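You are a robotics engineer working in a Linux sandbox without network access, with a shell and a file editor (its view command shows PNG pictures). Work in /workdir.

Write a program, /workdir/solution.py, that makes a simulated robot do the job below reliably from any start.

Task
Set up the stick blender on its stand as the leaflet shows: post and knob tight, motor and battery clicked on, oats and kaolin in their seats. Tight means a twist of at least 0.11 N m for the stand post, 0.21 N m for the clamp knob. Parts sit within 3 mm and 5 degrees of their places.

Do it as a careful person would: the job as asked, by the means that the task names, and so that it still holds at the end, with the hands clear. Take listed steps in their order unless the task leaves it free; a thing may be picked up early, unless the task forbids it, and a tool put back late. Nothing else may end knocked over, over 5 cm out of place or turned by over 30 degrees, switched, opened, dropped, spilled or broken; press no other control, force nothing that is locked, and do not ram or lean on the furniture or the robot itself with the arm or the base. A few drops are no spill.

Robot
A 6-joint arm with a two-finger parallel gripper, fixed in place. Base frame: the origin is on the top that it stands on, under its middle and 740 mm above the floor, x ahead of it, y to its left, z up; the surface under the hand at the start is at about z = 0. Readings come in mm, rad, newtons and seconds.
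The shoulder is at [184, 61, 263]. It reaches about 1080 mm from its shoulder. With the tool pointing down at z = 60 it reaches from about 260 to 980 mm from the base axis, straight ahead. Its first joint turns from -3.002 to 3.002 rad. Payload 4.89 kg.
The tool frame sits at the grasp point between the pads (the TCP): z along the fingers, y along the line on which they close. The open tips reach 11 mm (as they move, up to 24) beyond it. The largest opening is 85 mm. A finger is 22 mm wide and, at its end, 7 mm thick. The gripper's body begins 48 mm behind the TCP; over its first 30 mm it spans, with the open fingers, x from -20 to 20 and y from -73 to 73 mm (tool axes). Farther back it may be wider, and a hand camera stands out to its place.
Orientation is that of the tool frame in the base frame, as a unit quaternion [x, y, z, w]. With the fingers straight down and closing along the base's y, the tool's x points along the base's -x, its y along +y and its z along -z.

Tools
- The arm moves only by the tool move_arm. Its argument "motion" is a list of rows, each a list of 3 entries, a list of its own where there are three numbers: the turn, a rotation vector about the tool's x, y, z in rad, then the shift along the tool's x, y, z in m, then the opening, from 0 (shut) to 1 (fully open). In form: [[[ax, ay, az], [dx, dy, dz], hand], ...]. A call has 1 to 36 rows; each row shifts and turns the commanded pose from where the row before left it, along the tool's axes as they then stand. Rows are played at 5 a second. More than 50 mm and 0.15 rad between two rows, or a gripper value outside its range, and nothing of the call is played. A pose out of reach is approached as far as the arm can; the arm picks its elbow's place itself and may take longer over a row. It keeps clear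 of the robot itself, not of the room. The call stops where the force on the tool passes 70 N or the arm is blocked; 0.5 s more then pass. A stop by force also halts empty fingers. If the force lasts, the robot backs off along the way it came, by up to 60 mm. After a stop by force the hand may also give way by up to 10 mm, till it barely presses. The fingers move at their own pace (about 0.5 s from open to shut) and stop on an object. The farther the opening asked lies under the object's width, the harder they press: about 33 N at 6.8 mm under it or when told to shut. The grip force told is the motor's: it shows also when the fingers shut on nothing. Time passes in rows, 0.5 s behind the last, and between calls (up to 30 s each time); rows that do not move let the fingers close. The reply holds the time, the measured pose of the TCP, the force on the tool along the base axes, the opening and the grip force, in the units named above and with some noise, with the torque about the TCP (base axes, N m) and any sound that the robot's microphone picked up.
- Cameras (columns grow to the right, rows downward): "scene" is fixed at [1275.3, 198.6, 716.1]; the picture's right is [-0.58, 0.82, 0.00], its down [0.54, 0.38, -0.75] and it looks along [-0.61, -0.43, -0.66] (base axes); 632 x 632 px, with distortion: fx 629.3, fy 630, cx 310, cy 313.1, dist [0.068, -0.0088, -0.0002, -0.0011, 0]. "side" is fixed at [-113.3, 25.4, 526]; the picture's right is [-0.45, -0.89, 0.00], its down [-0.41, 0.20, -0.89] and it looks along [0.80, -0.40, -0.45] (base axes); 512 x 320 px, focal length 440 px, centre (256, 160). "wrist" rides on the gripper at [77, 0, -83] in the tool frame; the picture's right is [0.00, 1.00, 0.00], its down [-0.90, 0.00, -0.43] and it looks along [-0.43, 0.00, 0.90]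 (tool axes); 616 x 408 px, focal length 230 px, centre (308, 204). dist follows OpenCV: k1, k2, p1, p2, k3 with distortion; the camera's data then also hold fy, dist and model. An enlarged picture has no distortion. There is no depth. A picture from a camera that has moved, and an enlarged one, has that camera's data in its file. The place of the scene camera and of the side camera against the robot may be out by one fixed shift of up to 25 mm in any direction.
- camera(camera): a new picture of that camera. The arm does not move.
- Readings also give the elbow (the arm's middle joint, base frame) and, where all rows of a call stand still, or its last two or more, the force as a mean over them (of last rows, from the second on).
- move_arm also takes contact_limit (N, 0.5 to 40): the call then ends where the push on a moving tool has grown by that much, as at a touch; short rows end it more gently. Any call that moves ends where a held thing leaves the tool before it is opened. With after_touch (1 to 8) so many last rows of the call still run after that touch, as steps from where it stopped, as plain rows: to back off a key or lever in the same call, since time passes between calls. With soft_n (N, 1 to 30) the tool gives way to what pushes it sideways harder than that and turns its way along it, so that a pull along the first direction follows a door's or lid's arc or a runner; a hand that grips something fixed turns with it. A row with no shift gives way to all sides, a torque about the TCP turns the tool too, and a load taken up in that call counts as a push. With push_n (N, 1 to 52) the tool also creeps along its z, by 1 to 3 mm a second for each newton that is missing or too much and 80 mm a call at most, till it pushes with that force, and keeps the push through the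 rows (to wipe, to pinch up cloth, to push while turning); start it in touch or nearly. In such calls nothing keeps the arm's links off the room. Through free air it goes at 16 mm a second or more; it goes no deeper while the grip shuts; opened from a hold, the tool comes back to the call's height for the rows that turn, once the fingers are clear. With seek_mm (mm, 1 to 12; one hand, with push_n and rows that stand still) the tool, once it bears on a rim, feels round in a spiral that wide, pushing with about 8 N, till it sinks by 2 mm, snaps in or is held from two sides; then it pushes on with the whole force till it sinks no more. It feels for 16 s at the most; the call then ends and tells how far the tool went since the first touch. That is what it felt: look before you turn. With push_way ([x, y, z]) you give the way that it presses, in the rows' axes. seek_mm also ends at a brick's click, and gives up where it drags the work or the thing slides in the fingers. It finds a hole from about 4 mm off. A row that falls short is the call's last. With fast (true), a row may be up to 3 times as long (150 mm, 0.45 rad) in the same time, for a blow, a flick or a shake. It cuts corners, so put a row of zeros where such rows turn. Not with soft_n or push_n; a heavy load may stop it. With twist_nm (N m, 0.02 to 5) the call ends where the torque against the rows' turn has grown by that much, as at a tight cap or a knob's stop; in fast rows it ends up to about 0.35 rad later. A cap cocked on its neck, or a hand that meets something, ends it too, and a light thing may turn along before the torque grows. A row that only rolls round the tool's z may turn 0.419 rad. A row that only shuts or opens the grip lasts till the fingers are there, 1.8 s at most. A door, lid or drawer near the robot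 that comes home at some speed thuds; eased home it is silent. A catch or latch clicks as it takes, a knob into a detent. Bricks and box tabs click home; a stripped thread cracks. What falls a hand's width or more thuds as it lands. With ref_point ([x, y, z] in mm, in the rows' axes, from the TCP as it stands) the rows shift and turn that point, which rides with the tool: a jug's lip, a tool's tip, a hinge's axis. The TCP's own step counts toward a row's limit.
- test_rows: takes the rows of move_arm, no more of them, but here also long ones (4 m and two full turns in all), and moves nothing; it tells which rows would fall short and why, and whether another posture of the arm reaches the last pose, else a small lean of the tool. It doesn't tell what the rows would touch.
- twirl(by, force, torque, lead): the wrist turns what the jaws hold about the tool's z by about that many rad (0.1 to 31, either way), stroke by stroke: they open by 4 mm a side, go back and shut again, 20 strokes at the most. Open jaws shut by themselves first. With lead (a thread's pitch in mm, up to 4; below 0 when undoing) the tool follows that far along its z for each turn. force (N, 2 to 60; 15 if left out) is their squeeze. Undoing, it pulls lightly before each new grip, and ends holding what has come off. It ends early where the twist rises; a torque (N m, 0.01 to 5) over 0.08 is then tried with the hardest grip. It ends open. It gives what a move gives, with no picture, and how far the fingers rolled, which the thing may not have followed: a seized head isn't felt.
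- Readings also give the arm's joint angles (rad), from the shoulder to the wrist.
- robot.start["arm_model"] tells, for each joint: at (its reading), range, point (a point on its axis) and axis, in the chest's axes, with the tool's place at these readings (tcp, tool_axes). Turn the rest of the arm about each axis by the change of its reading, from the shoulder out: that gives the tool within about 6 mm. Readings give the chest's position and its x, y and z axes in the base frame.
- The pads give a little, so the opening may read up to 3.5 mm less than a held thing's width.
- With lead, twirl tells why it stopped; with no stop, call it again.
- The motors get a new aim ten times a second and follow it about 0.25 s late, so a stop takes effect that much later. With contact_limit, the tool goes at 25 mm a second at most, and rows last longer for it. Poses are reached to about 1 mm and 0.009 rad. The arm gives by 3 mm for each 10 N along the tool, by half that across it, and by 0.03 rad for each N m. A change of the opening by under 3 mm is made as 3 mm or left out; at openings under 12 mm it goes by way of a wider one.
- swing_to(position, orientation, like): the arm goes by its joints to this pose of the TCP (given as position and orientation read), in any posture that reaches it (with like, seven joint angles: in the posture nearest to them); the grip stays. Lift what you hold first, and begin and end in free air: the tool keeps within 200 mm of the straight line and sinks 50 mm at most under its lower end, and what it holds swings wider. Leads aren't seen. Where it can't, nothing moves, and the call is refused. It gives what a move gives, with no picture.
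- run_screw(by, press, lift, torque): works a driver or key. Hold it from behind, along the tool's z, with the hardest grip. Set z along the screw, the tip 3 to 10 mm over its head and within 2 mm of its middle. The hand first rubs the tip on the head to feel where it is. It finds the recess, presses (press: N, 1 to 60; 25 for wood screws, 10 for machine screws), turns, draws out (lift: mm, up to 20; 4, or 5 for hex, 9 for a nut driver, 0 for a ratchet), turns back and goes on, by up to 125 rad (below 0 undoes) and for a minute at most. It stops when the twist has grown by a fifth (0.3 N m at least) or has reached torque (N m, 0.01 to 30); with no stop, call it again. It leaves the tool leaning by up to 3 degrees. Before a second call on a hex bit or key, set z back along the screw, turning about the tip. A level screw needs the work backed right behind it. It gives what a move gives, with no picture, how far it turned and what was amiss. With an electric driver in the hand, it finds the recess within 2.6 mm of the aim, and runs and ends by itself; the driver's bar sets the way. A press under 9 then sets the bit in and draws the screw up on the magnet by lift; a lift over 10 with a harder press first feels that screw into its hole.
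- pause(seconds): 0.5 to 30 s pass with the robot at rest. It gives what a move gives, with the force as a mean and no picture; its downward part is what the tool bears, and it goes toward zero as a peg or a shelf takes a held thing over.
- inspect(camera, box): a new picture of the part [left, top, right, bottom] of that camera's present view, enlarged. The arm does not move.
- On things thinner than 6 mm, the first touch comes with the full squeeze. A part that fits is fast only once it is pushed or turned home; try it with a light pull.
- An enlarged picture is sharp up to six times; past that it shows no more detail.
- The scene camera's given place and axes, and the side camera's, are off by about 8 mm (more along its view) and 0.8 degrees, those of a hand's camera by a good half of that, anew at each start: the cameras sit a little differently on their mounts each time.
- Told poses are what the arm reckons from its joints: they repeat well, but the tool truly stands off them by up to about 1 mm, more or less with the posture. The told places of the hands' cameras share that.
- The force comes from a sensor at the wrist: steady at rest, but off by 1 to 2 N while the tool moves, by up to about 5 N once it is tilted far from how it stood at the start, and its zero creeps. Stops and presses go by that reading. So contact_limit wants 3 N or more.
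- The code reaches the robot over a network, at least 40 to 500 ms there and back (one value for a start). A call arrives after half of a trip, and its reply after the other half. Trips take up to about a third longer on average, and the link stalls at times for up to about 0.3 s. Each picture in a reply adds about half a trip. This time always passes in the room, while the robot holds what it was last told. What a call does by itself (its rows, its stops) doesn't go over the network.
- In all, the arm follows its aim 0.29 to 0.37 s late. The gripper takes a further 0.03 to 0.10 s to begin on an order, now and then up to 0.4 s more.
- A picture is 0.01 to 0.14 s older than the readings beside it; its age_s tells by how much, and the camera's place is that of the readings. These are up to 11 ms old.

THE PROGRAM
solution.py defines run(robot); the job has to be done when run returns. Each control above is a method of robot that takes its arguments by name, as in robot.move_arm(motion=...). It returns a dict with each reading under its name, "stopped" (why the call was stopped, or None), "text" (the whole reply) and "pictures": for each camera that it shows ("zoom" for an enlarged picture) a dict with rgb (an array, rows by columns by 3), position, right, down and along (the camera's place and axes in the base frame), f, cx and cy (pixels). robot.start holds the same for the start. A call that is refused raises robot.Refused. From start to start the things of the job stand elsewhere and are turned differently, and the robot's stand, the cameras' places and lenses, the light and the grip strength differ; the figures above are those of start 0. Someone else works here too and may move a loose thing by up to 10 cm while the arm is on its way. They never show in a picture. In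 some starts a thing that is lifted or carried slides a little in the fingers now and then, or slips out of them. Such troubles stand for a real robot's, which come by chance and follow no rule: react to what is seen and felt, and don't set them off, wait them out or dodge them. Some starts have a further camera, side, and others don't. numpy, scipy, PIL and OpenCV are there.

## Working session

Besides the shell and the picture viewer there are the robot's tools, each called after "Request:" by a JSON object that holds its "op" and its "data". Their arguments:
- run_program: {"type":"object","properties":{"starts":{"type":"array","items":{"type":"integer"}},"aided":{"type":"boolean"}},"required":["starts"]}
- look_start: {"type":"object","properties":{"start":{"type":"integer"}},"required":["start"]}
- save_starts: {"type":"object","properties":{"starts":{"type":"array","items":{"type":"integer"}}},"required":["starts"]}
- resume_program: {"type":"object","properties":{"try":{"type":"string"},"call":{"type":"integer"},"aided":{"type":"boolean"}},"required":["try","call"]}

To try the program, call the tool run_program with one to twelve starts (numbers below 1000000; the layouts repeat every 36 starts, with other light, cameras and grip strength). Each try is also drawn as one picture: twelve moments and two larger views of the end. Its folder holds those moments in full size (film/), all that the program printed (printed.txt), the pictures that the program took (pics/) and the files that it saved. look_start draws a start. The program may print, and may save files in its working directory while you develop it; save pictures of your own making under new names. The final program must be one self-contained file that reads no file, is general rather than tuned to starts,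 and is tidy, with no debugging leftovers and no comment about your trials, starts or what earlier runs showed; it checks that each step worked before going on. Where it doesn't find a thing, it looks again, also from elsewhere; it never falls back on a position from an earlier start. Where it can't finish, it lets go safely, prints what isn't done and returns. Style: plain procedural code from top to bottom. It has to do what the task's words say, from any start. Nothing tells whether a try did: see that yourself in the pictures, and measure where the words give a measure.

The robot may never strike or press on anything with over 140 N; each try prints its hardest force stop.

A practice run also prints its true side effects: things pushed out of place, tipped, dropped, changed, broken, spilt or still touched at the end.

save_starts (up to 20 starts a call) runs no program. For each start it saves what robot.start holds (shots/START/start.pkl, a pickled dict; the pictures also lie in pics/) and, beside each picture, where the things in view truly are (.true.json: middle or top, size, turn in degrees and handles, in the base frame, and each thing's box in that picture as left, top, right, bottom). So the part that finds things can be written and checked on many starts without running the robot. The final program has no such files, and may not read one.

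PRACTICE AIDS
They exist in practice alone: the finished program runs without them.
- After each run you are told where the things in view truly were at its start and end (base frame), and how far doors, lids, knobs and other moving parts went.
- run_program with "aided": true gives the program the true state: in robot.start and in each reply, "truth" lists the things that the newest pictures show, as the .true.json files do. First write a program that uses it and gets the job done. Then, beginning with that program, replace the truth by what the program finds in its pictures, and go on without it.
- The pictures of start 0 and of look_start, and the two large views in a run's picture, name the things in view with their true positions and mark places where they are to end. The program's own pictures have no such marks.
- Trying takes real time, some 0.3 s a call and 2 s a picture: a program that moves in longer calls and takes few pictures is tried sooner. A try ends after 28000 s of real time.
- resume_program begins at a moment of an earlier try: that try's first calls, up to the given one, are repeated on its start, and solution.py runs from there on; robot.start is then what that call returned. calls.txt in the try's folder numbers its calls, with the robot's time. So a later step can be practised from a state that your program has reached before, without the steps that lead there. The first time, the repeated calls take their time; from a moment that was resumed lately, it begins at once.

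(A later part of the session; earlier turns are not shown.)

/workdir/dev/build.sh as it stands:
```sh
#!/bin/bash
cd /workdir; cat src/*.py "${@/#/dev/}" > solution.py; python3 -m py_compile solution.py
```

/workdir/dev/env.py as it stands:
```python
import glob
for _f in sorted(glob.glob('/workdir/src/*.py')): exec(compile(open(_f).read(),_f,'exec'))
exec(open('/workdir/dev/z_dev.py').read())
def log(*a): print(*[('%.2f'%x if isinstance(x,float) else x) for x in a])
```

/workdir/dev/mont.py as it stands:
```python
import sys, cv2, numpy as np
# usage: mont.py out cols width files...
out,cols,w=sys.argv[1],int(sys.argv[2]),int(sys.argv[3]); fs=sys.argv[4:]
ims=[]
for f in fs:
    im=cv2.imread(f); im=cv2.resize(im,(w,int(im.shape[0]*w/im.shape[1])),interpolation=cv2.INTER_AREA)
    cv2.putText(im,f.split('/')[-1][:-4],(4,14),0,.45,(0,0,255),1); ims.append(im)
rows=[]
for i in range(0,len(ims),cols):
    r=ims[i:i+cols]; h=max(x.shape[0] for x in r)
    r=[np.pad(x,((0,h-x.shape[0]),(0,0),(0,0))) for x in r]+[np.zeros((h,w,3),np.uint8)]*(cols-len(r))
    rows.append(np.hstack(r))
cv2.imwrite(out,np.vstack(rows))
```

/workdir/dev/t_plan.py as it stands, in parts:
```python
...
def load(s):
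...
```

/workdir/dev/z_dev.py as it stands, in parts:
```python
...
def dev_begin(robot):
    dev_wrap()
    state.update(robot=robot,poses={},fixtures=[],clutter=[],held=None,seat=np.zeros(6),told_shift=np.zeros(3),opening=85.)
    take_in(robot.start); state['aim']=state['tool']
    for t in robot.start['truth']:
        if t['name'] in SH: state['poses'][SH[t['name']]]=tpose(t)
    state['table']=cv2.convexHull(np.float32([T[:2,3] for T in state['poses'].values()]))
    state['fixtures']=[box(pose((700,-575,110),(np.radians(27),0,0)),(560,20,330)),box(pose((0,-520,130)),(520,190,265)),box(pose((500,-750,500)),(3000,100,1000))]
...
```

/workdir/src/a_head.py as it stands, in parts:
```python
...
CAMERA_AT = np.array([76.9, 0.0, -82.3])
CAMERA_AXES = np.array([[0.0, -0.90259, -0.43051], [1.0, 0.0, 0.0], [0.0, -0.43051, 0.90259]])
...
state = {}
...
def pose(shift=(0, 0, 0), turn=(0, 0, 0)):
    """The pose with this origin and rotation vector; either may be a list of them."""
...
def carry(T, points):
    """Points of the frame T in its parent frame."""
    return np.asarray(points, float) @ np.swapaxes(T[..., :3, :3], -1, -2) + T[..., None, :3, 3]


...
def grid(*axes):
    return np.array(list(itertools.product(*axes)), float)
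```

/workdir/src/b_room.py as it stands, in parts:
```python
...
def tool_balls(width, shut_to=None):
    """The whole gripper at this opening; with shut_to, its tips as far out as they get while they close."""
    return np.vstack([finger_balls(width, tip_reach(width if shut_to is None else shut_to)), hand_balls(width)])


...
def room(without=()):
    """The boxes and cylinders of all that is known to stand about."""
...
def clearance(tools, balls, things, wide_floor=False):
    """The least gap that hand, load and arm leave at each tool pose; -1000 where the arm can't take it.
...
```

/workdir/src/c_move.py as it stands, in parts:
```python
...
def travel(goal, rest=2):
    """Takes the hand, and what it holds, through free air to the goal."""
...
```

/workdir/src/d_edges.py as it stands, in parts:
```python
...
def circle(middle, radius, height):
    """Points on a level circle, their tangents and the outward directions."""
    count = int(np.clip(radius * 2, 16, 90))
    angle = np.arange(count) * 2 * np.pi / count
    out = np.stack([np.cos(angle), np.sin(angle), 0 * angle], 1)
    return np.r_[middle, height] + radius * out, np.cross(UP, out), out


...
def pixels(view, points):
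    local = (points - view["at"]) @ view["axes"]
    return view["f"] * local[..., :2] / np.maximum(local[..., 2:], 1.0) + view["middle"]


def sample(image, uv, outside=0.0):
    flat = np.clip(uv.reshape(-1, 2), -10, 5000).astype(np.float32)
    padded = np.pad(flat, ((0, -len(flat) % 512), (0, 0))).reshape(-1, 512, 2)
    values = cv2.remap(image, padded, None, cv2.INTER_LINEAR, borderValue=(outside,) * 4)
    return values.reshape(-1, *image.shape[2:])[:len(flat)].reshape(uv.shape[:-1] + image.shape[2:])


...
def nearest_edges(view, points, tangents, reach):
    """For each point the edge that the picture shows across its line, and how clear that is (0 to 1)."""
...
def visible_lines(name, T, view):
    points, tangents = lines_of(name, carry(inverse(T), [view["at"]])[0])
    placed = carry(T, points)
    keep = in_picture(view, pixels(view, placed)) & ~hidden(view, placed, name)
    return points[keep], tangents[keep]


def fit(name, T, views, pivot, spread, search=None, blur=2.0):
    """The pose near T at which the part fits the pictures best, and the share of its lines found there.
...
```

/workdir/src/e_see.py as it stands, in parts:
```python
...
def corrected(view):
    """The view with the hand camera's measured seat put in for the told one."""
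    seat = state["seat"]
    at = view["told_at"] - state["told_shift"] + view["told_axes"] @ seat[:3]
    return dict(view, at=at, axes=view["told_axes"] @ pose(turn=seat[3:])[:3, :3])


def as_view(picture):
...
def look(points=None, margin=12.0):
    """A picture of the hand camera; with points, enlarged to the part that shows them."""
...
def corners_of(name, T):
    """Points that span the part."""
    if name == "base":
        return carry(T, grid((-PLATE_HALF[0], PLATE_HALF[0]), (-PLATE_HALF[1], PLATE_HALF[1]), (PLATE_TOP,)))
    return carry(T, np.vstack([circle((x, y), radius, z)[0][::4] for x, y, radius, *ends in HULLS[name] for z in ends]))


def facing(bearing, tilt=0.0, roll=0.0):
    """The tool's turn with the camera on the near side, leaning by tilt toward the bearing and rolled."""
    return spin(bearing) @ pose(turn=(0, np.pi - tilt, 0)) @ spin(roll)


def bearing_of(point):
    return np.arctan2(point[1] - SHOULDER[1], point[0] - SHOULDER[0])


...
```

Request:
{"op": "run_program", "data": {"starts": [0], "aided": true}}

```text
start 0: the program ran to its end; ended at 217 s after 44 calls; force stops 0; side effects: none; picture: runs/011_start0/film.png
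truly, at the start (base frame, mm): blender stand base middle [708.0, -347.0, 15.0], turned -176.0 degrees; blending jug middle [942.0, -369.0, 60.0], turned 103.0 degrees; stand blender shaft middle [866.0, -158.0, 90.0], turned 146.0 degrees; splash lid middle [479.0, -415.0, 17.0], turned 180.0 degrees; holder arm middle [630.0, -75.0, 7.0], turned -70.0 degrees; oats dose jar middle [374.0, -543.0, 28.0], turned 74.0 degrees; kaolin dose jar middle [314.0, -317.0, 28.0], turned 174.0 degrees; stand post middle [481.0, -297.0, 16.0], turned 18.0 degrees; clamp knob middle [742.0, -171.0, 11.0], turned -163.0 degrees; blender motor middle [1025.0, -155.0, 23.0], turned 136.0 degrees; battery pack middle [390.0, -265.0, 22.0], turned -178.0 degrees; letter n block middle [255.0, -248.0, 12.0], turned -90.0 degrees; letter l block middle [200.0, -248.0, 12.0], turned 0.0 degrees; letter a block middle [255.0, -183.0, 12.0], turned 180.0 degrees; lock wedge middle [145.0, -293.0, 11.0], turned 180.0 degrees; letter t block middle [200.0, -183.0, 12.0], turned 180.0 degrees
truly, at the end (base frame, mm): blender stand base middle [708.0, -349.0, 15.0], turned -177.0 degrees; blending jug middle [942.0, -369.0, 60.0], turned 103.0 degrees; stand blender shaft middle [866.0, -158.0, 90.0], turned 146.0 degrees; splash lid middle [478.0, -416.0, 17.0], turned -179.0 degrees; holder arm middle [630.0, -75.0, 7.0], turned -70.0 degrees; oats dose jar middle [374.0, -543.0, 28.0], turned 74.0 degrees; kaolin dose jar middle [314.0, -317.0, 28.0], turned 174.0 degrees; stand post middle [769.0, -406.0, 104.0], turned -10.0 degrees; clamp knob middle [742.0, -171.0, 11.0], turned -163.0 degrees; blender motor middle [1025.0, -155.0, 23.0], turned 136.0 degrees; battery pack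 middle [390.0, -265.0, 22.0], turned -178.0 degrees; blender stand leaflet middle [663.0, -598.0, 133.0], turned 180.0 degrees
```

```bash
cd /workdir && tail -n +19 runs/011_start0/log.txt | grep -v '^.\{7\}STATE' | sed "s/\['mean force: \(.*\)'\]/mf \1/" | grep -v '^\(time_s\|position\|orient\|force:\|torque\|grip\|joint\|elbow\|chest\)' | cut -c1-260; cd runs/011_start0; python3 ../../dev/mont.py /tmp/a.jpg 3 520 f009* f01*
```

```text
  35.9 move<grasp<take [ 486.1 -343.9   91.9] F [-2.4, 0.8, -2.0] T [0.1, -0.22, -0.14] w 48.10 0.10  
  40.3 move<grasp<take [ 477.1 -304.4   28.3] F [-2.3, 0.3, -1.5] T [0.13, -0.22, -0.13] w 48.10 0.10  mf [-2.31, 0.31, -1.52]
  42.1 set_opening<grasp<take [ 477.2 -304.5   28.4] F [-2.1, 0.1, -1.7] T [0.11, -0.22, -0.1] w 22.00 32.60  mf [-2.32, 0.06, -1.18]
  44.4 move<lift<take [ 477.6 -304.6   68.3] F [-2.6, 0.6, -4.3] T [0.14, -0.24, -0.16] w 22.00 32.80  mf [-2.51, 0.73, -4.05]
  44.4   fit in_hand post share 0.49 at [ 458.67 -212.64   55.93] moved [1.15 1.12 0.07] turn [-0.47 -1.11 -0.62] cpu 0.30
  51.4 travel<lower<take [ 627.5 -173.5  134.2] F [1.9, 1.0, -1.3] T [0.04, 0.28, -0.2] w 22.00 32.90  mf [2.93, 0.59, -1.78]
  51.4   fit in_hand post share 0.52 at [ 640.96 -180.76   39.18] moved [ 1.52 -0.7  -0.69] turn [-0.38 -0.84  0.2 ] cpu 0.44
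  54.1 move<lower<take [ 627.9 -173.4  134.8] F [1.9, 0.9, -1.7] T [0.03, 0.24, -0.19] w 22.00 33.40  mf [2.11, 0.83, -1.79]
  57.5 move<lower<take [ 628.4 -173.9  101.4] F [2.2, 0.5, -1.4] T [0.07, 0.29, -0.14] w 22.00 32.80  
  60.3 move<lower<take [ 627.6 -174.1   95. ] F [2.9, 1.0, 0.3] T [0.03, 0.29, -0.27] w 22.00 32.60 stopped in row 10: the force on the tool changed by as much as was asked; the commanded pose now lies on the row's line, as far along as the tool got ["stopped 
  61.9 set_opening<let_go<take [ 627.6 -174.1   94.9] F [2.4, 1.4, 0.6] T [0.03, 0.32, -0.26] w 48.10 0.00  mf [2.43, 1.33, 0.75]
  64.3 move<let_go<take [ 573.5 -139.9  133.9] F [2.6, 0.8, -0.2] T [0.03, 0.25, -0.23] w 48.10 0.10  mf [2.18, 0.89, -0.13]
  64.3   plan post pick [ 640.2  -181.32  136.05] [ 0.  0. -1.] place [ 763.85 -408.43  165.  ] [ 0. -0. -1.] 0.17
  65.7 set_opening<approach<take [ 573.5 -140.   133.8] F [2.4, 0.8, -0.3] T [0.03, 0.22, -0.21] w 48.10 0.00  mf [2.48, 0.78, -0.2]
  70.4 travel<approach<take [ 639.8 -181.1  211.5] F [-0.1, 0.3, 0.4] T [-0.03, 0.0, 0.01] w 48.10 0.00  mf [0.34, 0.0, -0.04]
  70.4   fit on_table post share 0.81 at [ 636.31 -186.6     0.05] moved [-4.12 -5.31  0.  ] turn [ 0.  0. -0.] cpu 0.29
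  72.6 move<grasp<take [ 635.8 -186.2  211.3] F [0.1, 0.6, 0.3] T [-0.08, 0.03, 0.0] w 48.10 0.00  
  77.0 move<grasp<take [ 635.6 -186.8  136.8] F [-0.1, 0.2, 0.5] T [-0.01, 0.0, 0.01] w 48.10 0.10  mf [0.04, -0.04, 0.51]
  79.0 set_opening<grasp<take [ 635.6 -186.7  136.6] F [0.2, 0.6, 0.3] T [0.06, 0.02, 0.01] w 22.00 32.90  mf [0.18, 0.47, 0.45]
  81.2 move<lift<take [ 635.2 -186.9  176.2] F [-0.1, -0.2, -1.9] T [0.05, 0.0, -0.01] w 22.00 32.60  mf [-0.17, -0.08, -1.84]
  81.2   fit in_hand post share 0.29 at [ 642.24 -191.39   40.95] moved [ 6.61 -4.43  0.41] turn [ 0.54  1.05 -0.  ] cpu 0.41
  85.7 travel<lower<<module> [ 757.2 -399.7  184.2] F [-0.1, 0.2, -1.1] T [-0.02, 0.01, 0.01] w 22.00 32.80  mf [0.59, -0.26, -1.4]
  85.7   fit in_hand post share 0.44 at [ 756.97 -405.19   46.58] moved [-7.42  2.94 -2.21] turn [-0.13  1.61 -0.03] cpu 0.40
  88.3 move<lower<<module> [ 760.3 -403.8  186.1] F [0.2, 0.2, -1.8] T [-0.03, 0.05, 0.0] w 22.00 33.30  mf [0.05, 0.06, -1.73]
  90.6 move<lower<<module> [ 760.6 -403.9  169.7] F [0.1, -0.3, -1.2] T [0.06, 0.03, 0.01] w 22.00 32.80  
  93.3 move<lower<<module> [ 761.  -403.4  162.5] F [1.4, 1.1, -0.4] T [0.13, -0.07, 0.02] w 22.00 32.50  
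  93.3 high -4.08
 140.5 <module><_run_code<_run_module_as_main [ 768.2 -405.4  162.5] F [0.1, -0.1, 0.5] T [0.01, 0.03, 0.0] w 53.30 0.00  mf [0.24, 0.09, 0.27]', 'fingers rolled: 6.004', 'strokes: 6
 140.5 time_s: 140.5
mean force: [0.24, 0.09, 0.27]
fingers rolled: 6.004
strokes: 6
 169.8 <module><_run_code<_run_module_as_main [ 768.6 -405.3  162. ] F [0.2, 0.3, 0.3] T [-0.03, 0.03, 0.01] w 34.00 0.00  mf [0.19, 0.41, 0.27]', 'fingers rolled: 6.004', 'strokes: 4
 169.8 time_s: 169.8
mean force: [0.19, 0.41, 0.27]
fingers rolled: 6.004
strokes: 4
 190.1 <module><_run_code<_run_module_as_main [ 768.9 -405.1  160.7] F [-0.3, 0.3, 0.0] T [-0.03, -0.04, 0.0] w 33.10 0.00  mf [0.13, 0.06, 0.14]', 'fingers rolled: 6.004', 'strokes: 3
 190.1 time_s: 190.1
mean force: [0.13, 0.06, 0.14]
fingers rolled: 6.004
strokes: 3
 216.4 <module><_run_code<_run_module_as_main [ 767.9 -405.7  160.7] F [0.4, 0.0, 0.7] T [0.01, 0.06, 0.0] w 34.00 0.00 the twist at the wrist rose to the torque asked for mf [0.4, 0.13, 0.5]', 'fingers rolled: 1.868', 'strokes: 3', 'stopped: the twist at the 
 216.4 time_s: 216.4
mean force: [0.4, 0.13, 0.5]
fingers rolled: 1.868
strokes: 3
stopped: the twist at the wrist rose to the torque asked for
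```

View /tmp/a.jpg

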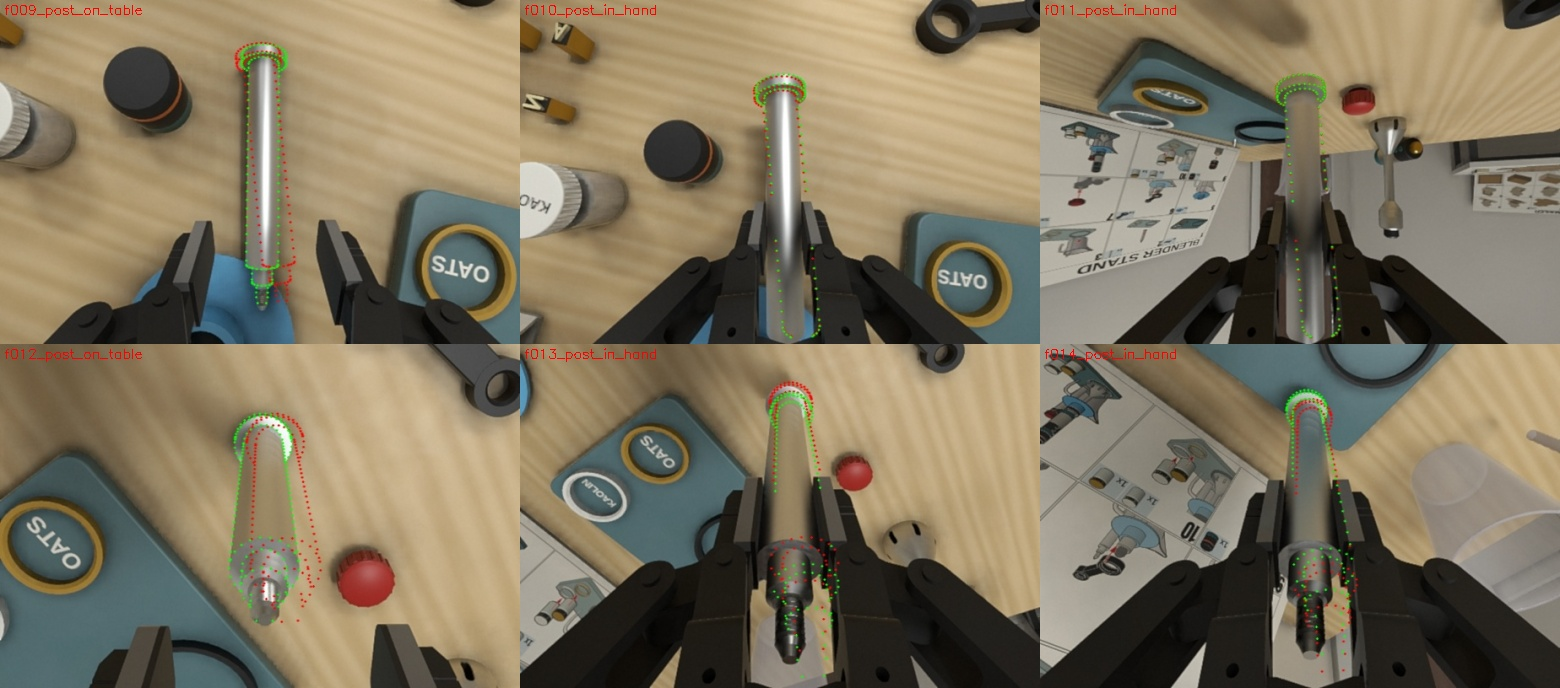

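```bash
cd /workdir && head -18 runs/011_start0/log.txt | cut -c1-200; grep STATE runs/011_start0/log.txt; grep cal runs/009_start0/log.txt; cat runs/011_start0/calls.txt | cut -c1-150 | head -14; cd runs/011_start0;  python3 ../../dev/mont.py /tmp/a.jpg 2 616 f002* f004* f006* f008*
```

```text
   0.0 dev_begin<<module><_run_code [ 384.9 -356.6  344.3] F [0.0, 0.0, 0.0] T [0.0, 0.0, 0.0] w 85.10 0.00  
   6.4 travel<measure_base<<module> [ 663.3 -354.7  290.3] F [-0.4, -0.2, -0.1] T [0.02, -0.05, 0.0] w 85.10 0.10  ['mean force: [0.0, -0.18, 0.15]']
  11.0 travel<measure_base<<module> [ 698.3 -390.5  239.6] F [-0.3, -0.1, 0.0] T [0.02, -0.04, 0.0] w 85.10 0.10  ['mean force: [-0.04, -0.06, 0.24]']
  15.6 travel<measure_base<<module> [ 747.6 -368.1  289.9] F [-0.5, 0.0, -0.1] T [0.0, -0.07, 0.0] w 85.10 0.10  ['mean force: [-0.33, -0.15, -0.01]']
  20.4 travel<measure_base<<module> [ 728.  -306.9  240. ] F [0.0, -0.9, 0.4] T [0.14, 0.0, 0.0] w 85.10 0.00  ['mean force: [0.15, -0.66, 0.21]']
  20.4   fit calibrate base share 0.65 at [ 707.31 -347.96    0.  ] moved [-0.69 -0.96  0.  ] turn [0.   0.   0.67] cpu 0.88
  20.4   fit calibrate base share 0.79 at [ 707.48 -348.06    1.67] moved [ 0.16 -0.1   1.67] turn [ 0.03 -0.26 -0.02] cpu 0.26
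  20.4   fit calibrate base share 0.58 at [ 709.25 -347.84    0.  ] moved [ 1.25 -0.84  0.  ] turn [0.   0.   0.59] cpu 0.80
  20.4   fit calibrate base share 0.84 at [ 708.79 -347.95    1.98] moved [-0.47 -0.12  1.98] turn [0.39 0.36 0.03] cpu 0.21
  20.4   fit calibrate base share 0.64 at [ 709.14 -346.32    0.  ] moved [1.14 0.68 0.  ] turn [0.   0.   0.58] cpu 0.79
  20.4   fit calibrate base share 0.80 at [ 708.79 -346.42    1.9 ] moved [-0.35 -0.1   1.9 ] turn [-0.08  0.62  0.05] cpu 0.19
  20.4   fit calibrate base share 0.63 at [ 707.73 -345.01    0.  ] moved [-0.27  1.99  0.  ] turn [0.   0.   0.66] cpu 0.66
  20.4   fit calibrate base share 0.85 at [ 707.38 -345.53    2.16] moved [-0.35 -0.52  2.16] turn [-0.85  0.22  0.04] cpu 0.17
  20.4   plan post None 0.02
  20.4   plan post pick [ 482.71 -302.27   28.67] [-0.16  0.5  -0.85] place [ 626.5  -172.21   93.  ] [ 0.75 -0.43 -0.5 ] 0.27
  28.2 set_opening<approach<take [ 728.  -306.9  240.1] F [0.2, -0.8, 0.2] T [0.13, 0.03, 0.01] w 48.10 0.00  ['mean force: [0.18, -0.64, 0.27]']
  33.7 travel<approach<take [ 494.8 -340.1   91.9] F [-2.2, 0.2, -1.5] T [0.13, -0.2, -0.13] w 48.10 0.10  ['mean force: [-2.5, 0.37, -1.39]']
  33.7   fit on_table post share 0.67 at [ 458.26 -213.32   16.34] moved [4.44 0.04 0.  ] turn [ 0.   -0.   -6.02] cpu 0.35
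  93.3 STATE [[-0.9996149403803398, -0.027748350733151912, 0.0, 707.940175954308], [0.02774835073315192, -0.9996149403803398, 0.0, -346.8571035503226], [0.0, 0.0, 1.0, 0.0], [0.0, 0.0, 0.0, 1.0]]
  20.2 cal [-1.91 -4.17  0.39 -0.01 -0.    0.01] [-0.16  0.91  0.06] [-0.18  0.09  0.  ] 5.31
1 6.4 s move_arm
2 6.9 s inspect
3 11.0 s move_arm
4 11.4 s inspect
5 15.6 s move_arm
6 15.9 s inspect
7 20.4 s move_arm
8 20.8 s inspect
9 28.2 s move_arm
10 33.7 s move_arm
11 34.1 s inspect
12 35.9 s move_arm
13 40.3 s move_arm
14 42.1 s move_arm
```

View /tmp/a.jpg

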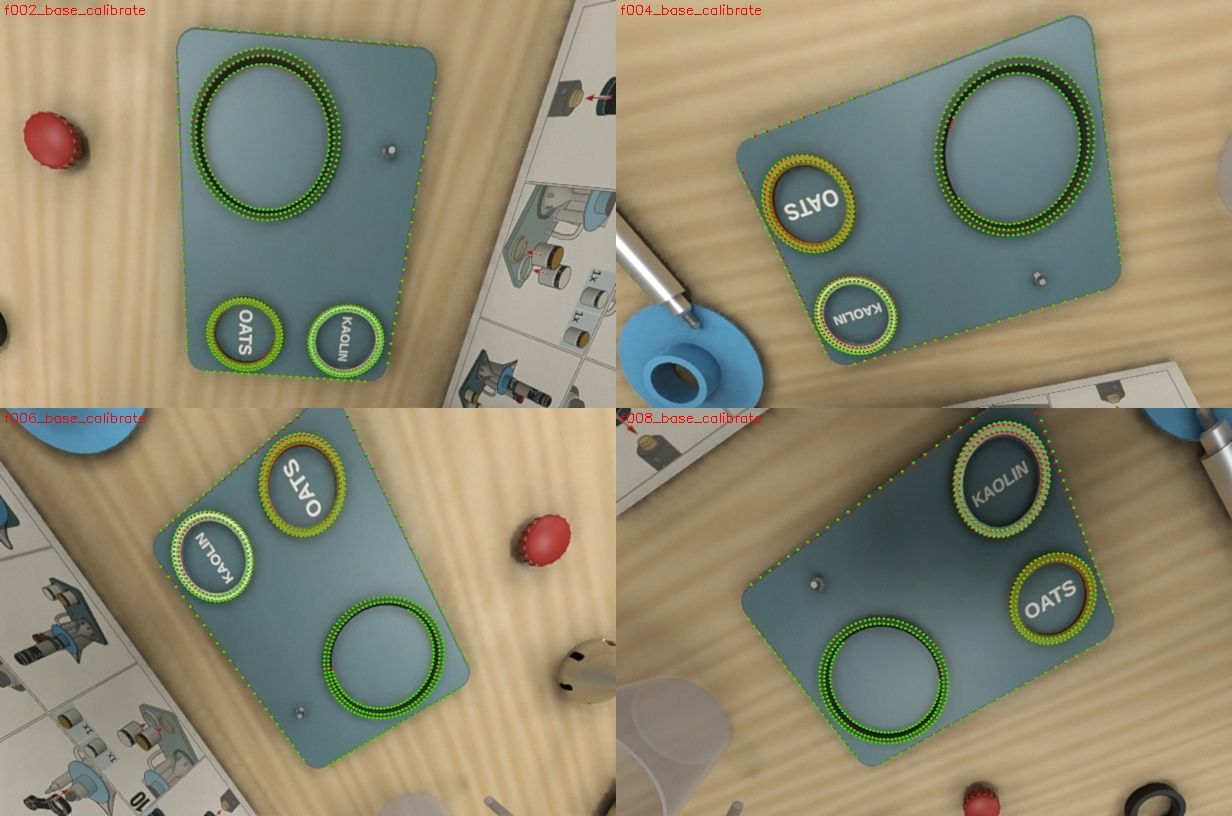

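```bash
cd /workdir && cat > /tmp/f.py <<'E'
exec(open('/workdir/dev/env.py').read())
ims=[]
for s in (0,3,7,12):
    st=pickle.load(open(f'shots/{s}/start.pkl','rb'))
    p=st['pictures']['wrist']; v=as_view(p)
    v['at']=CAMERA_AT; v['axes']=CAMERA_AXES
    k=5; x0,y0=180,225
    im=cv2.resize(v['rgb'][y0:y0+95,x0:x0+260,::-1],None,fx=k,fy=k,interpolation=cv2.INTER_CUBIC)
    im=np.uint8(255*(im/255.)**0.6)
    for b in(-1,1):
        for P in [(11,42.5*b,11),(-11,42.5*b,11),(11,49*b,11),(11,42.5*b,-26.5),(-11,42.5*b,-26.5)]:
            u=(pixels(v,np.array([P]))[0]+.5-(x0,y0))*k
            cv2.circle(im,(int(u[0]),int(u[1])),3,(0,0,255),-1)
    print(st['grip_width'],p['f'],p['cx'],p['cy'])
    ims.append(im)
cv2.imwrite('/tmp/a.jpg',np.vstack(ims[:3]))
E
python3 /tmp/f.py
```

```text
85.1 230.1 308.0 204.0
85.2 230.1 308.0 204.0
85.3 230.1 308.0 204.0
85.1 230.1 308.0 204.0
```

View /tmp/a.jpg

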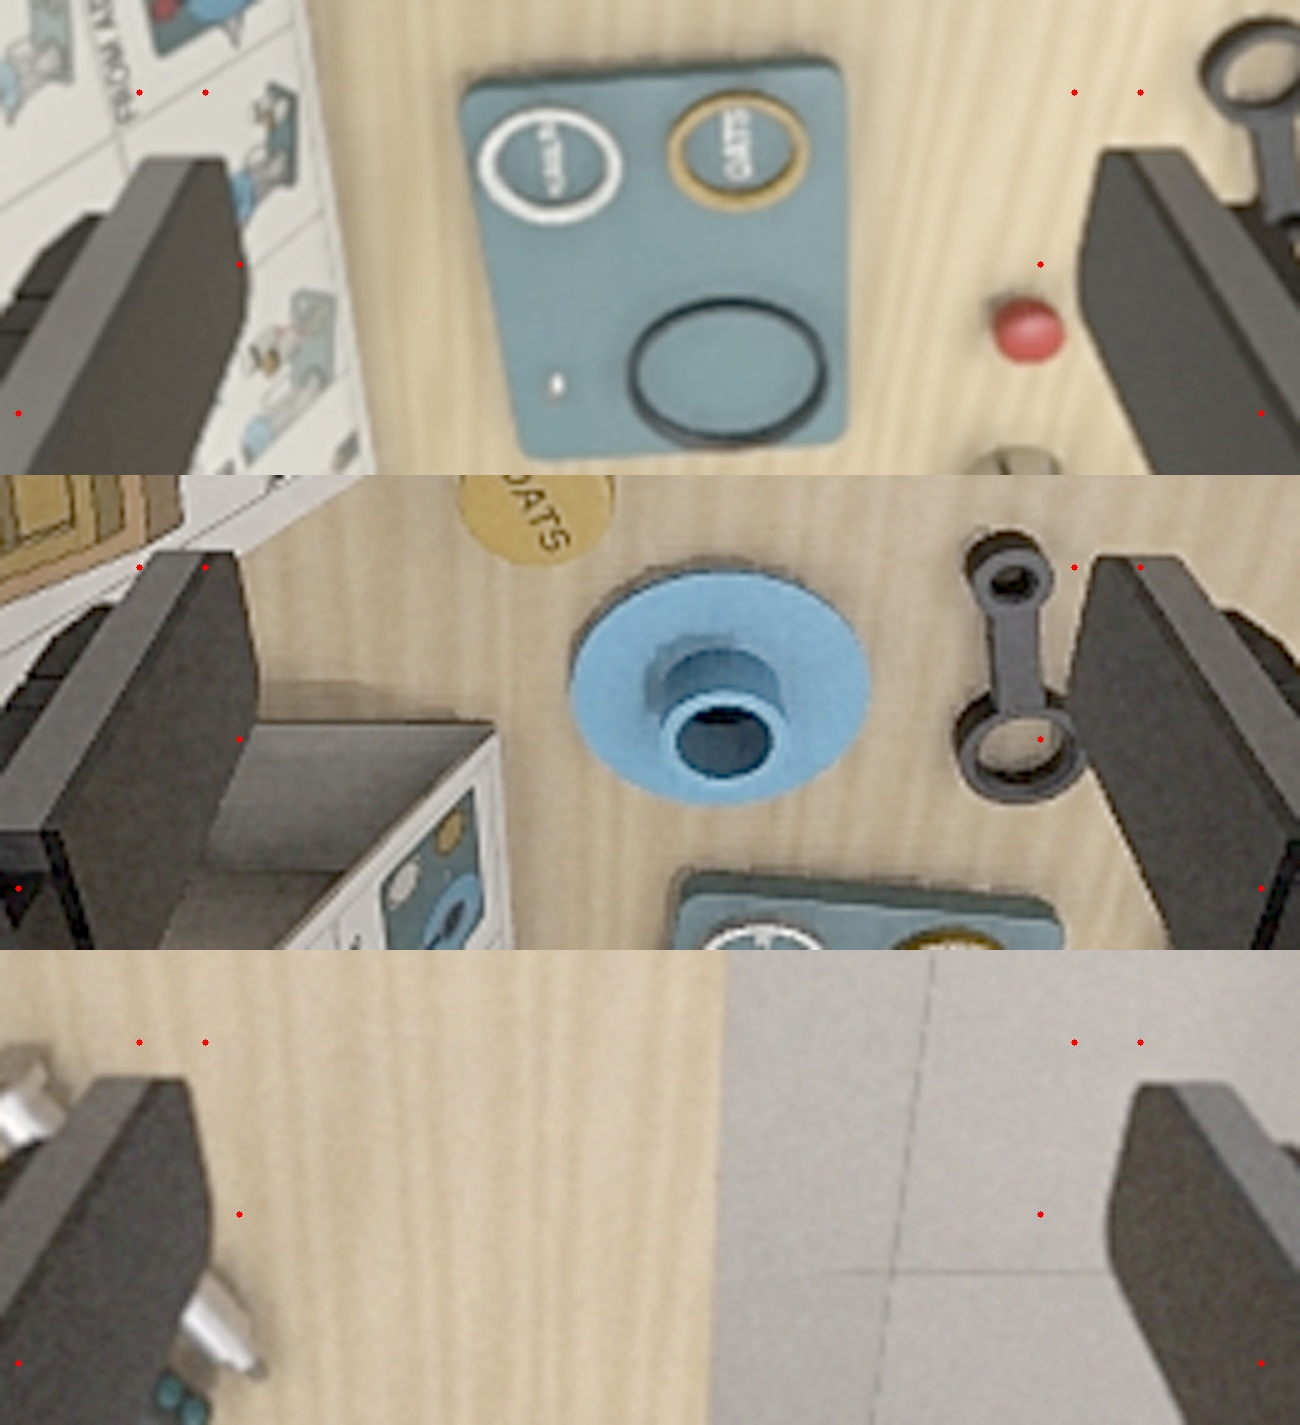

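```bash
cd /workdir && cat > dev/e7.py <<'E'
def run(robot):
    dev_begin(robot); state['draw']=False
    base=state['poses']['base']; b=bearing_of(base[:3,3]); views=[]
    fing=look(carry(state['tool'],grid((-11,11),(-50,50),(11,-20))),4)
    for roll,ty,tx,px,py,d in [(0,0,0,-40,130,270),(0,0,0,-40,-130,270),(0,0,0,80,0,250),(0,0,0,-100,0,300),(0,.5,0,0,0,240),(0,-.3,0,0,0,260),(0,0,.5,0,0,240),(0,0,-.5,0,0,240),
          (1.4,0,0,-20,0,240),(1.4,.5,0,0,0,260),(2.7,0,0,-20,100,260),(2.7,0,0,-20,-100,260),(2.7,-.5,0,0,0,260),(-1.5,0,0,-20,0,220),(-1.5,0,0,20,0,380),(-1.5,.4,0,0,0,260),(-2.6,0,0,0,0,280)]:
        g=pose(base[:3,3])@facing(b,0,roll)@pose(turn=(tx,ty,0))@pose((-px,-py,-d))
        if clearance(g[None],tool_balls(85),room())[0]>25:
            try: travel(g,3)
            except Trouble: continue
            v=look(corners_of('base',base)); v.pop('lab'); v['spec']=(roll,ty,tx,px,py,d); views.append(v)
    f2=look(carry(state['tool'],grid((-11,11),(-50,50),(11,-20))),4)
    pickle.dump((views,[fing,f2],base,state['poses']),open('cal.pkl','wb')); print(len(views))
E
dev/build.sh z_dev.py e7.py
```

```text
(no output)
```

Request:
{"op": "run_program", "data": {"starts": [0,3,11], "aided": true}}

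```text
start 0: the program ran to its end; ended at 62 s after 32 calls; force stops 0; side effects: none; picture: runs/012_start0/film.png
truly, at the start (base frame, mm): blender stand base middle [708.0, -347.0, 15.0], turned -176.0 degrees; blending jug middle [942.0, -369.0, 60.0], turned 103.0 degrees; stand blender shaft middle [866.0, -158.0, 90.0], turned 146.0 degrees; splash lid middle [479.0, -415.0, 17.0], turned 180.0 degrees; holder arm middle [630.0, -75.0, 7.0], turned -70.0 degrees; oats dose jar middle [374.0, -543.0, 28.0], turned 74.0 degrees; kaolin dose jar middle [314.0, -317.0, 28.0], turned 174.0 degrees; stand post middle [481.0, -297.0, 16.0], turned 18.0 degrees; clamp knob middle [742.0, -171.0, 11.0], turned -163.0 degrees; blender motor middle [1025.0, -155.0, 23.0], turned 136.0 degrees; battery pack middle [390.0, -265.0, 22.0], turned -178.0 degrees; letter n block middle [255.0, -248.0, 12.0], turned -90.0 degrees; letter l block middle [200.0, -248.0, 12.0], turned 0.0 degrees; letter a block middle [255.0, -183.0, 12.0], turned 180.0 degrees; lock wedge middle [145.0, -293.0, 11.0], turned 180.0 degrees; letter t block middle [200.0, -183.0, 12.0], turned 180.0 degrees
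truly, at the end (base frame, mm): blender stand base middle [708.0, -347.0, 15.0], turned -176.0 degrees; blending jug middle [942.0, -369.0, 60.0], turned 103.0 degrees; stand blender shaft middle [866.0, -158.0, 90.0], turned 146.0 degrees; splash lid middle [479.0, -415.0, 17.0], turned 180.0 degrees; holder arm middle [630.0, -75.0, 7.0], turned -70.0 degrees; oats dose jar middle [374.0, -543.0, 28.0], turned 74.0 degrees; kaolin dose jar middle [314.0, -317.0, 28.0], turned 174.0 degrees; stand post middle [481.0, -297.0, 16.0], turned 18.0 degrees; clamp knob middle [742.0, -171.0, 11.0], turned -163.0 degrees; blender motor middle [1025.0, -155.0, 23.0], turned 136.0 degrees; battery pack middle [390.0, -265.0, 22.0], turned -178.0 degrees; blender stand leaflet middle [663.0, -598.0, 133.0], turned 180.0 degrees
15

start 3: the program ran to its end; ended at 61 s after 32 calls; force stops 0; side effects: none; picture: runs/012_start3/film.png
truly, at the start (base frame, mm): blender stand base middle [700.0, -349.0, 15.0], turned 174.0 degrees; blending jug middle [950.0, -357.0, 60.0], turned -142.0 degrees; stand blender shaft middle [916.0, -179.0, 90.0], turned 161.0 degrees; splash lid middle [474.0, -407.0, 17.0], turned 178.0 degrees; holder arm middle [464.0, -294.0, 7.0], turned 101.0 degrees; oats dose jar middle [357.0, -471.0, 28.0], turned 24.0 degrees; kaolin dose jar middle [319.0, -260.0, 28.0], turned -102.0 degrees; stand post middle [561.0, -203.0, 13.0], turned -169.0 degrees; clamp knob middle [791.0, -135.0, 11.0], turned 60.0 degrees; blender motor middle [929.0, -56.0, 23.0], turned -3.0 degrees; battery pack middle [700.0, -159.0, 22.0], turned -91.0 degrees; soap stamp leaflet middle [85.0, -517.0, 133.0], turned 180.0 degrees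; lock wedge middle [145.0, -293.0, 11.0], turned 180.0 degrees; letter n block middle [255.0, -248.0, 12.0], turned -90.0 degrees; letter l block middle [200.0, -248.0, 12.0], turned 0.0 degrees; letter a block middle [255.0, -183.0, 12.0], turned 180.0 degrees
truly, at the end (base frame, mm): blender stand base middle [700.0, -349.0, 15.0], turned 174.0 degrees; blending jug middle [950.0, -357.0, 60.0], turned -142.0 degrees; stand blender shaft middle [916.0, -179.0, 90.0], turned 161.0 degrees; splash lid middle [474.0, -407.0, 17.0], turned 178.0 degrees; holder arm middle [464.0, -294.0, 7.0], turned 101.0 degrees; oats dose jar middle [357.0, -471.0, 28.0], turned 24.0 degrees; kaolin dose jar middle [319.0, -260.0, 28.0], turned -102.0 degrees; stand post middle [561.0, -203.0, 13.0], turned -169.0 degrees; clamp knob middle [791.0, -135.0, 11.0], turned 60.0 degrees; blender motor middle [929.0, -56.0, 23.0], turned -3.0 degrees; battery pack middle [700.0, -159.0, 22.0], turned -91.0 degrees; blender stand leaflet middle [705.0, -592.0, 133.0], turned 180.0 degrees; light switch rocker middle [900.0, -686.0, 453.0], turned to 7.0 degrees (shut -7.0, open 7.0)
truly, parts that move: light switch rocker turns from -7 (shut) to 7 (open) degrees: 7 at the start, 7 to 7 on the way, 7 at the end
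15

start 11: the program ran to its end; ended at 56 s after 32 calls; force stops 0; side effects: none; picture: runs/012_start11/film.png
truly, at the start (base frame, mm): blender stand base middle [714.0, -312.0, 15.0], turned -88.0 degrees; blending jug middle [951.0, -369.0, 60.0], turned -2.0 degrees; stand blender shaft middle [882.0, -216.0, 90.0], turned -175.0 degrees; splash lid middle [430.0, -413.0, 17.0], turned 180.0 degrees; holder arm middle [340.0, -240.0, 7.0], turned 31.0 degrees; oats dose jar middle [567.0, -224.0, 28.0], turned -3.0 degrees; kaolin dose jar middle [628.0, -132.0, 28.0], turned 27.0 degrees; stand post middle [523.0, -289.0, 13.0], turned 146.0 degrees; clamp knob middle [552.0, -112.0, 11.0], turned 104.0 degrees; blender motor middle [745.0, -117.0, 23.0], turned -23.0 degrees; battery pack middle [403.0, -101.0, 22.0], turned 153.0 degrees
truly, at the end (base frame, mm): blender stand base middle [714.0, -312.0, 15.0], turned -88.0 degrees; blending jug middle [951.0, -369.0, 60.0], turned -2.0 degrees; stand blender shaft middle [882.0, -216.0, 90.0], turned -175.0 degrees; splash lid middle [430.0, -413.0, 17.0], turned 180.0 degrees; holder arm middle [340.0, -240.0, 7.0], turned 31.0 degrees; oats dose jar middle [567.0, -224.0, 28.0], turned -3.0 degrees; kaolin dose jar middle [628.0, -132.0, 28.0], turned 27.0 degrees; stand post middle [523.0, -289.0, 13.0], turned 146.0 degrees; clamp knob middle [552.0, -112.0, 11.0], turned 104.0 degrees; blender motor middle [745.0, -117.0, 23.0], turned -23.0 degrees; battery pack middle [403.0, -101.0, 22.0], turned 153.0 degrees; blender stand leaflet middle [630.0, -593.0, 133.0], turned 179.0 degrees; light switch rocker middle [850.0, -686.0, 453.0], turned to 7.0 degrees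 (shut -7.0, open 7.0)
truly, parts that move: light switch rocker turns from -7 (shut) to 7 (open) degrees: 7 at the start, 7 to 7 on the way, 7 at the end
15
```

```bash
cd /workdir && cat > dev/t_cal.py <<'E'
exec(open('/workdir/dev/env.py').read())
out={}
for s in (0,3,11):
    views,fing,base,poses=pickle.load(open(f'runs/012_start{s}/cal.pkl','rb'))
    state.update(poses=poses,fixtures=[],clutter=[],held=None,seat=np.zeros(6))
    state['told_shift']=np.mean([v['shift'] for v in views],0)
    search = grid(np.arange(-15, 16, 3.0), np.arange(-15, 16, 3.0), [0], [0], [0], np.arange(-0.06, 0.061, 0.03))
    M=[]
    for v in views:
        v['lab']=cv2.GaussianBlur(cv2.cvtColor(np.float32(v['rgb']) / 255, cv2.COLOR_RGB2Lab), (0, 0), 0.8)
        v=corrected(v)
        T,_=fit("base", base, [v], base, (10, 10, 0, 0, 0, 0.1), search, blur=4.0)
        T,sh=fit("base", T, [v], T, (5, 5, 6, 0.01, 0.01, 0.02), blur=3.0)
        p,t=visible_lines('base',T,v)
        if sh>.5: M.append((v,p)+nearest_edges(v,carry(T,p),t@T[:3,:3].T,.8))
    def mis(x):
        state['seat']=x[4:10]; r=[x[4:10]/[3,3,3,.006,.006,.006],x[10:]/.4,x[3:4]/.3]
        T=base@pose((x[0],x[1],x[3]),(0,0,x[2]))
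        for i,(v,p,uv,ac,cl) in enumerate(M):
            g=((pixels(corrected(v),carry(T,p)+x[10+3*i:13+3*i])-uv)*ac).sum(1)*cl
            r.append(np.arctan(g/.6)*.6*(60/len(p))**.5/.25 if robust else g*(60/len(p))**.5/.25)
        return np.concatenate(r)
    x=np.zeros(10+3*len(M))
    for robust in (0,1): R=least_squares(mis,x,x_scale='jac'); x=R.x
    sd=np.sqrt(np.diag(np.linalg.inv(R.jac.T@R.jac)))
    k=np.array([1,1,57.3,1,1,1,1,57.3,57.3,57.3])
    print(s,len(M),'base',(x[:10]*k)[:4],'seat',(x[:10]*k)[4:],'\n  sd',(sd[:10]*k),'view offs rms',x[10:].reshape(-1,3).std(0), 'shift',state['told_shift'],np.std([v['shift'] for v in views],0))
    state['seat']=x[4:10]; out[s]=x[:10]
    f=fing[1]; f['at']=CAMERA_AT+CAMERA_AXES@x[4:7]; f['axes']=CAMERA_AXES@pose(turn=x[7:10])[:3,:3]
    # rectify the two pad faces and the face toward the camera
    a,b=np.meshgrid(np.arange(-16,16,.1),np.arange(16,-34,-.1)); row=[]
    for sg in(-1,1):
        row.append(sample(f['rgb'],pixels(f,np.stack([a,0*a+sg*42.55,b],-1))))
        row.append(sample(f['rgb'],pixels(f,np.stack([0*a+11,sg*(46+a*.999),b],-1))))
    for im in row:
        im[:]=np.uint8(255*(im/255.)**.6)
        for z in (11,7,0,-26.5): im[int((16-z)*10),::4]=(255,0,0)
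    for im in row[::2]:
        for q in(-11,-8,8,11): im[::4,int((q+16)*10)]=(255,0,0)
    for im in row[1::2]:
        for q in(42.55,50): im[::4,int((q-46+16)*10)]=(255,0,0)
    out['im%d'%s]=np.hstack(row)
cv2.imwrite('/tmp/a.jpg',np.vstack([out['im%d'%s] for s in(0,3,11)])[:,:,::-1])
pickle.dump({s:out[s] for s in(0,3,11)},open('/tmp/seats.pkl','wb'))
E
python3 dev/t_cal.py
```

```text
0 15 base [ 0.14 -0.2   0.23 -0.26] seat [-1.95 -4.42  0.82 -0.44  0.02  0.47] 
  sd [0.11 0.11 0.07 0.24 0.22 0.23 0.25 0.03 0.04 0.06] view offs rms [0.18 0.21 0.19] shift [-0.1   0.99 -0.02] [0.16 0.2  0.13]
3 15 base [ 0.35 -0.15 -0.24 -0.23] seat [-2.16  2.5  -1.71 -0.41 -0.22 -0.24] 
  sd [0.11 0.11 0.07 0.24 0.22 0.23 0.25 0.03 0.04 0.06] view offs rms [0.19 0.19 0.16] shift [-0.66 -0.36  0.12] [0.18 0.18 0.18]
11 15 base [ 0.17 -0.64  0.47 -0.24] seat [-1.76  5.16 -0.77  0.09 -0.23  0.22] 
  sd [0.11 0.11 0.07 0.24 0.21 0.23 0.25 0.03 0.04 0.06] view offs rms [0.12 0.25 0.24] shift [-0.06  1.19 -0.2 ] [0.19 0.15 0.15]
```

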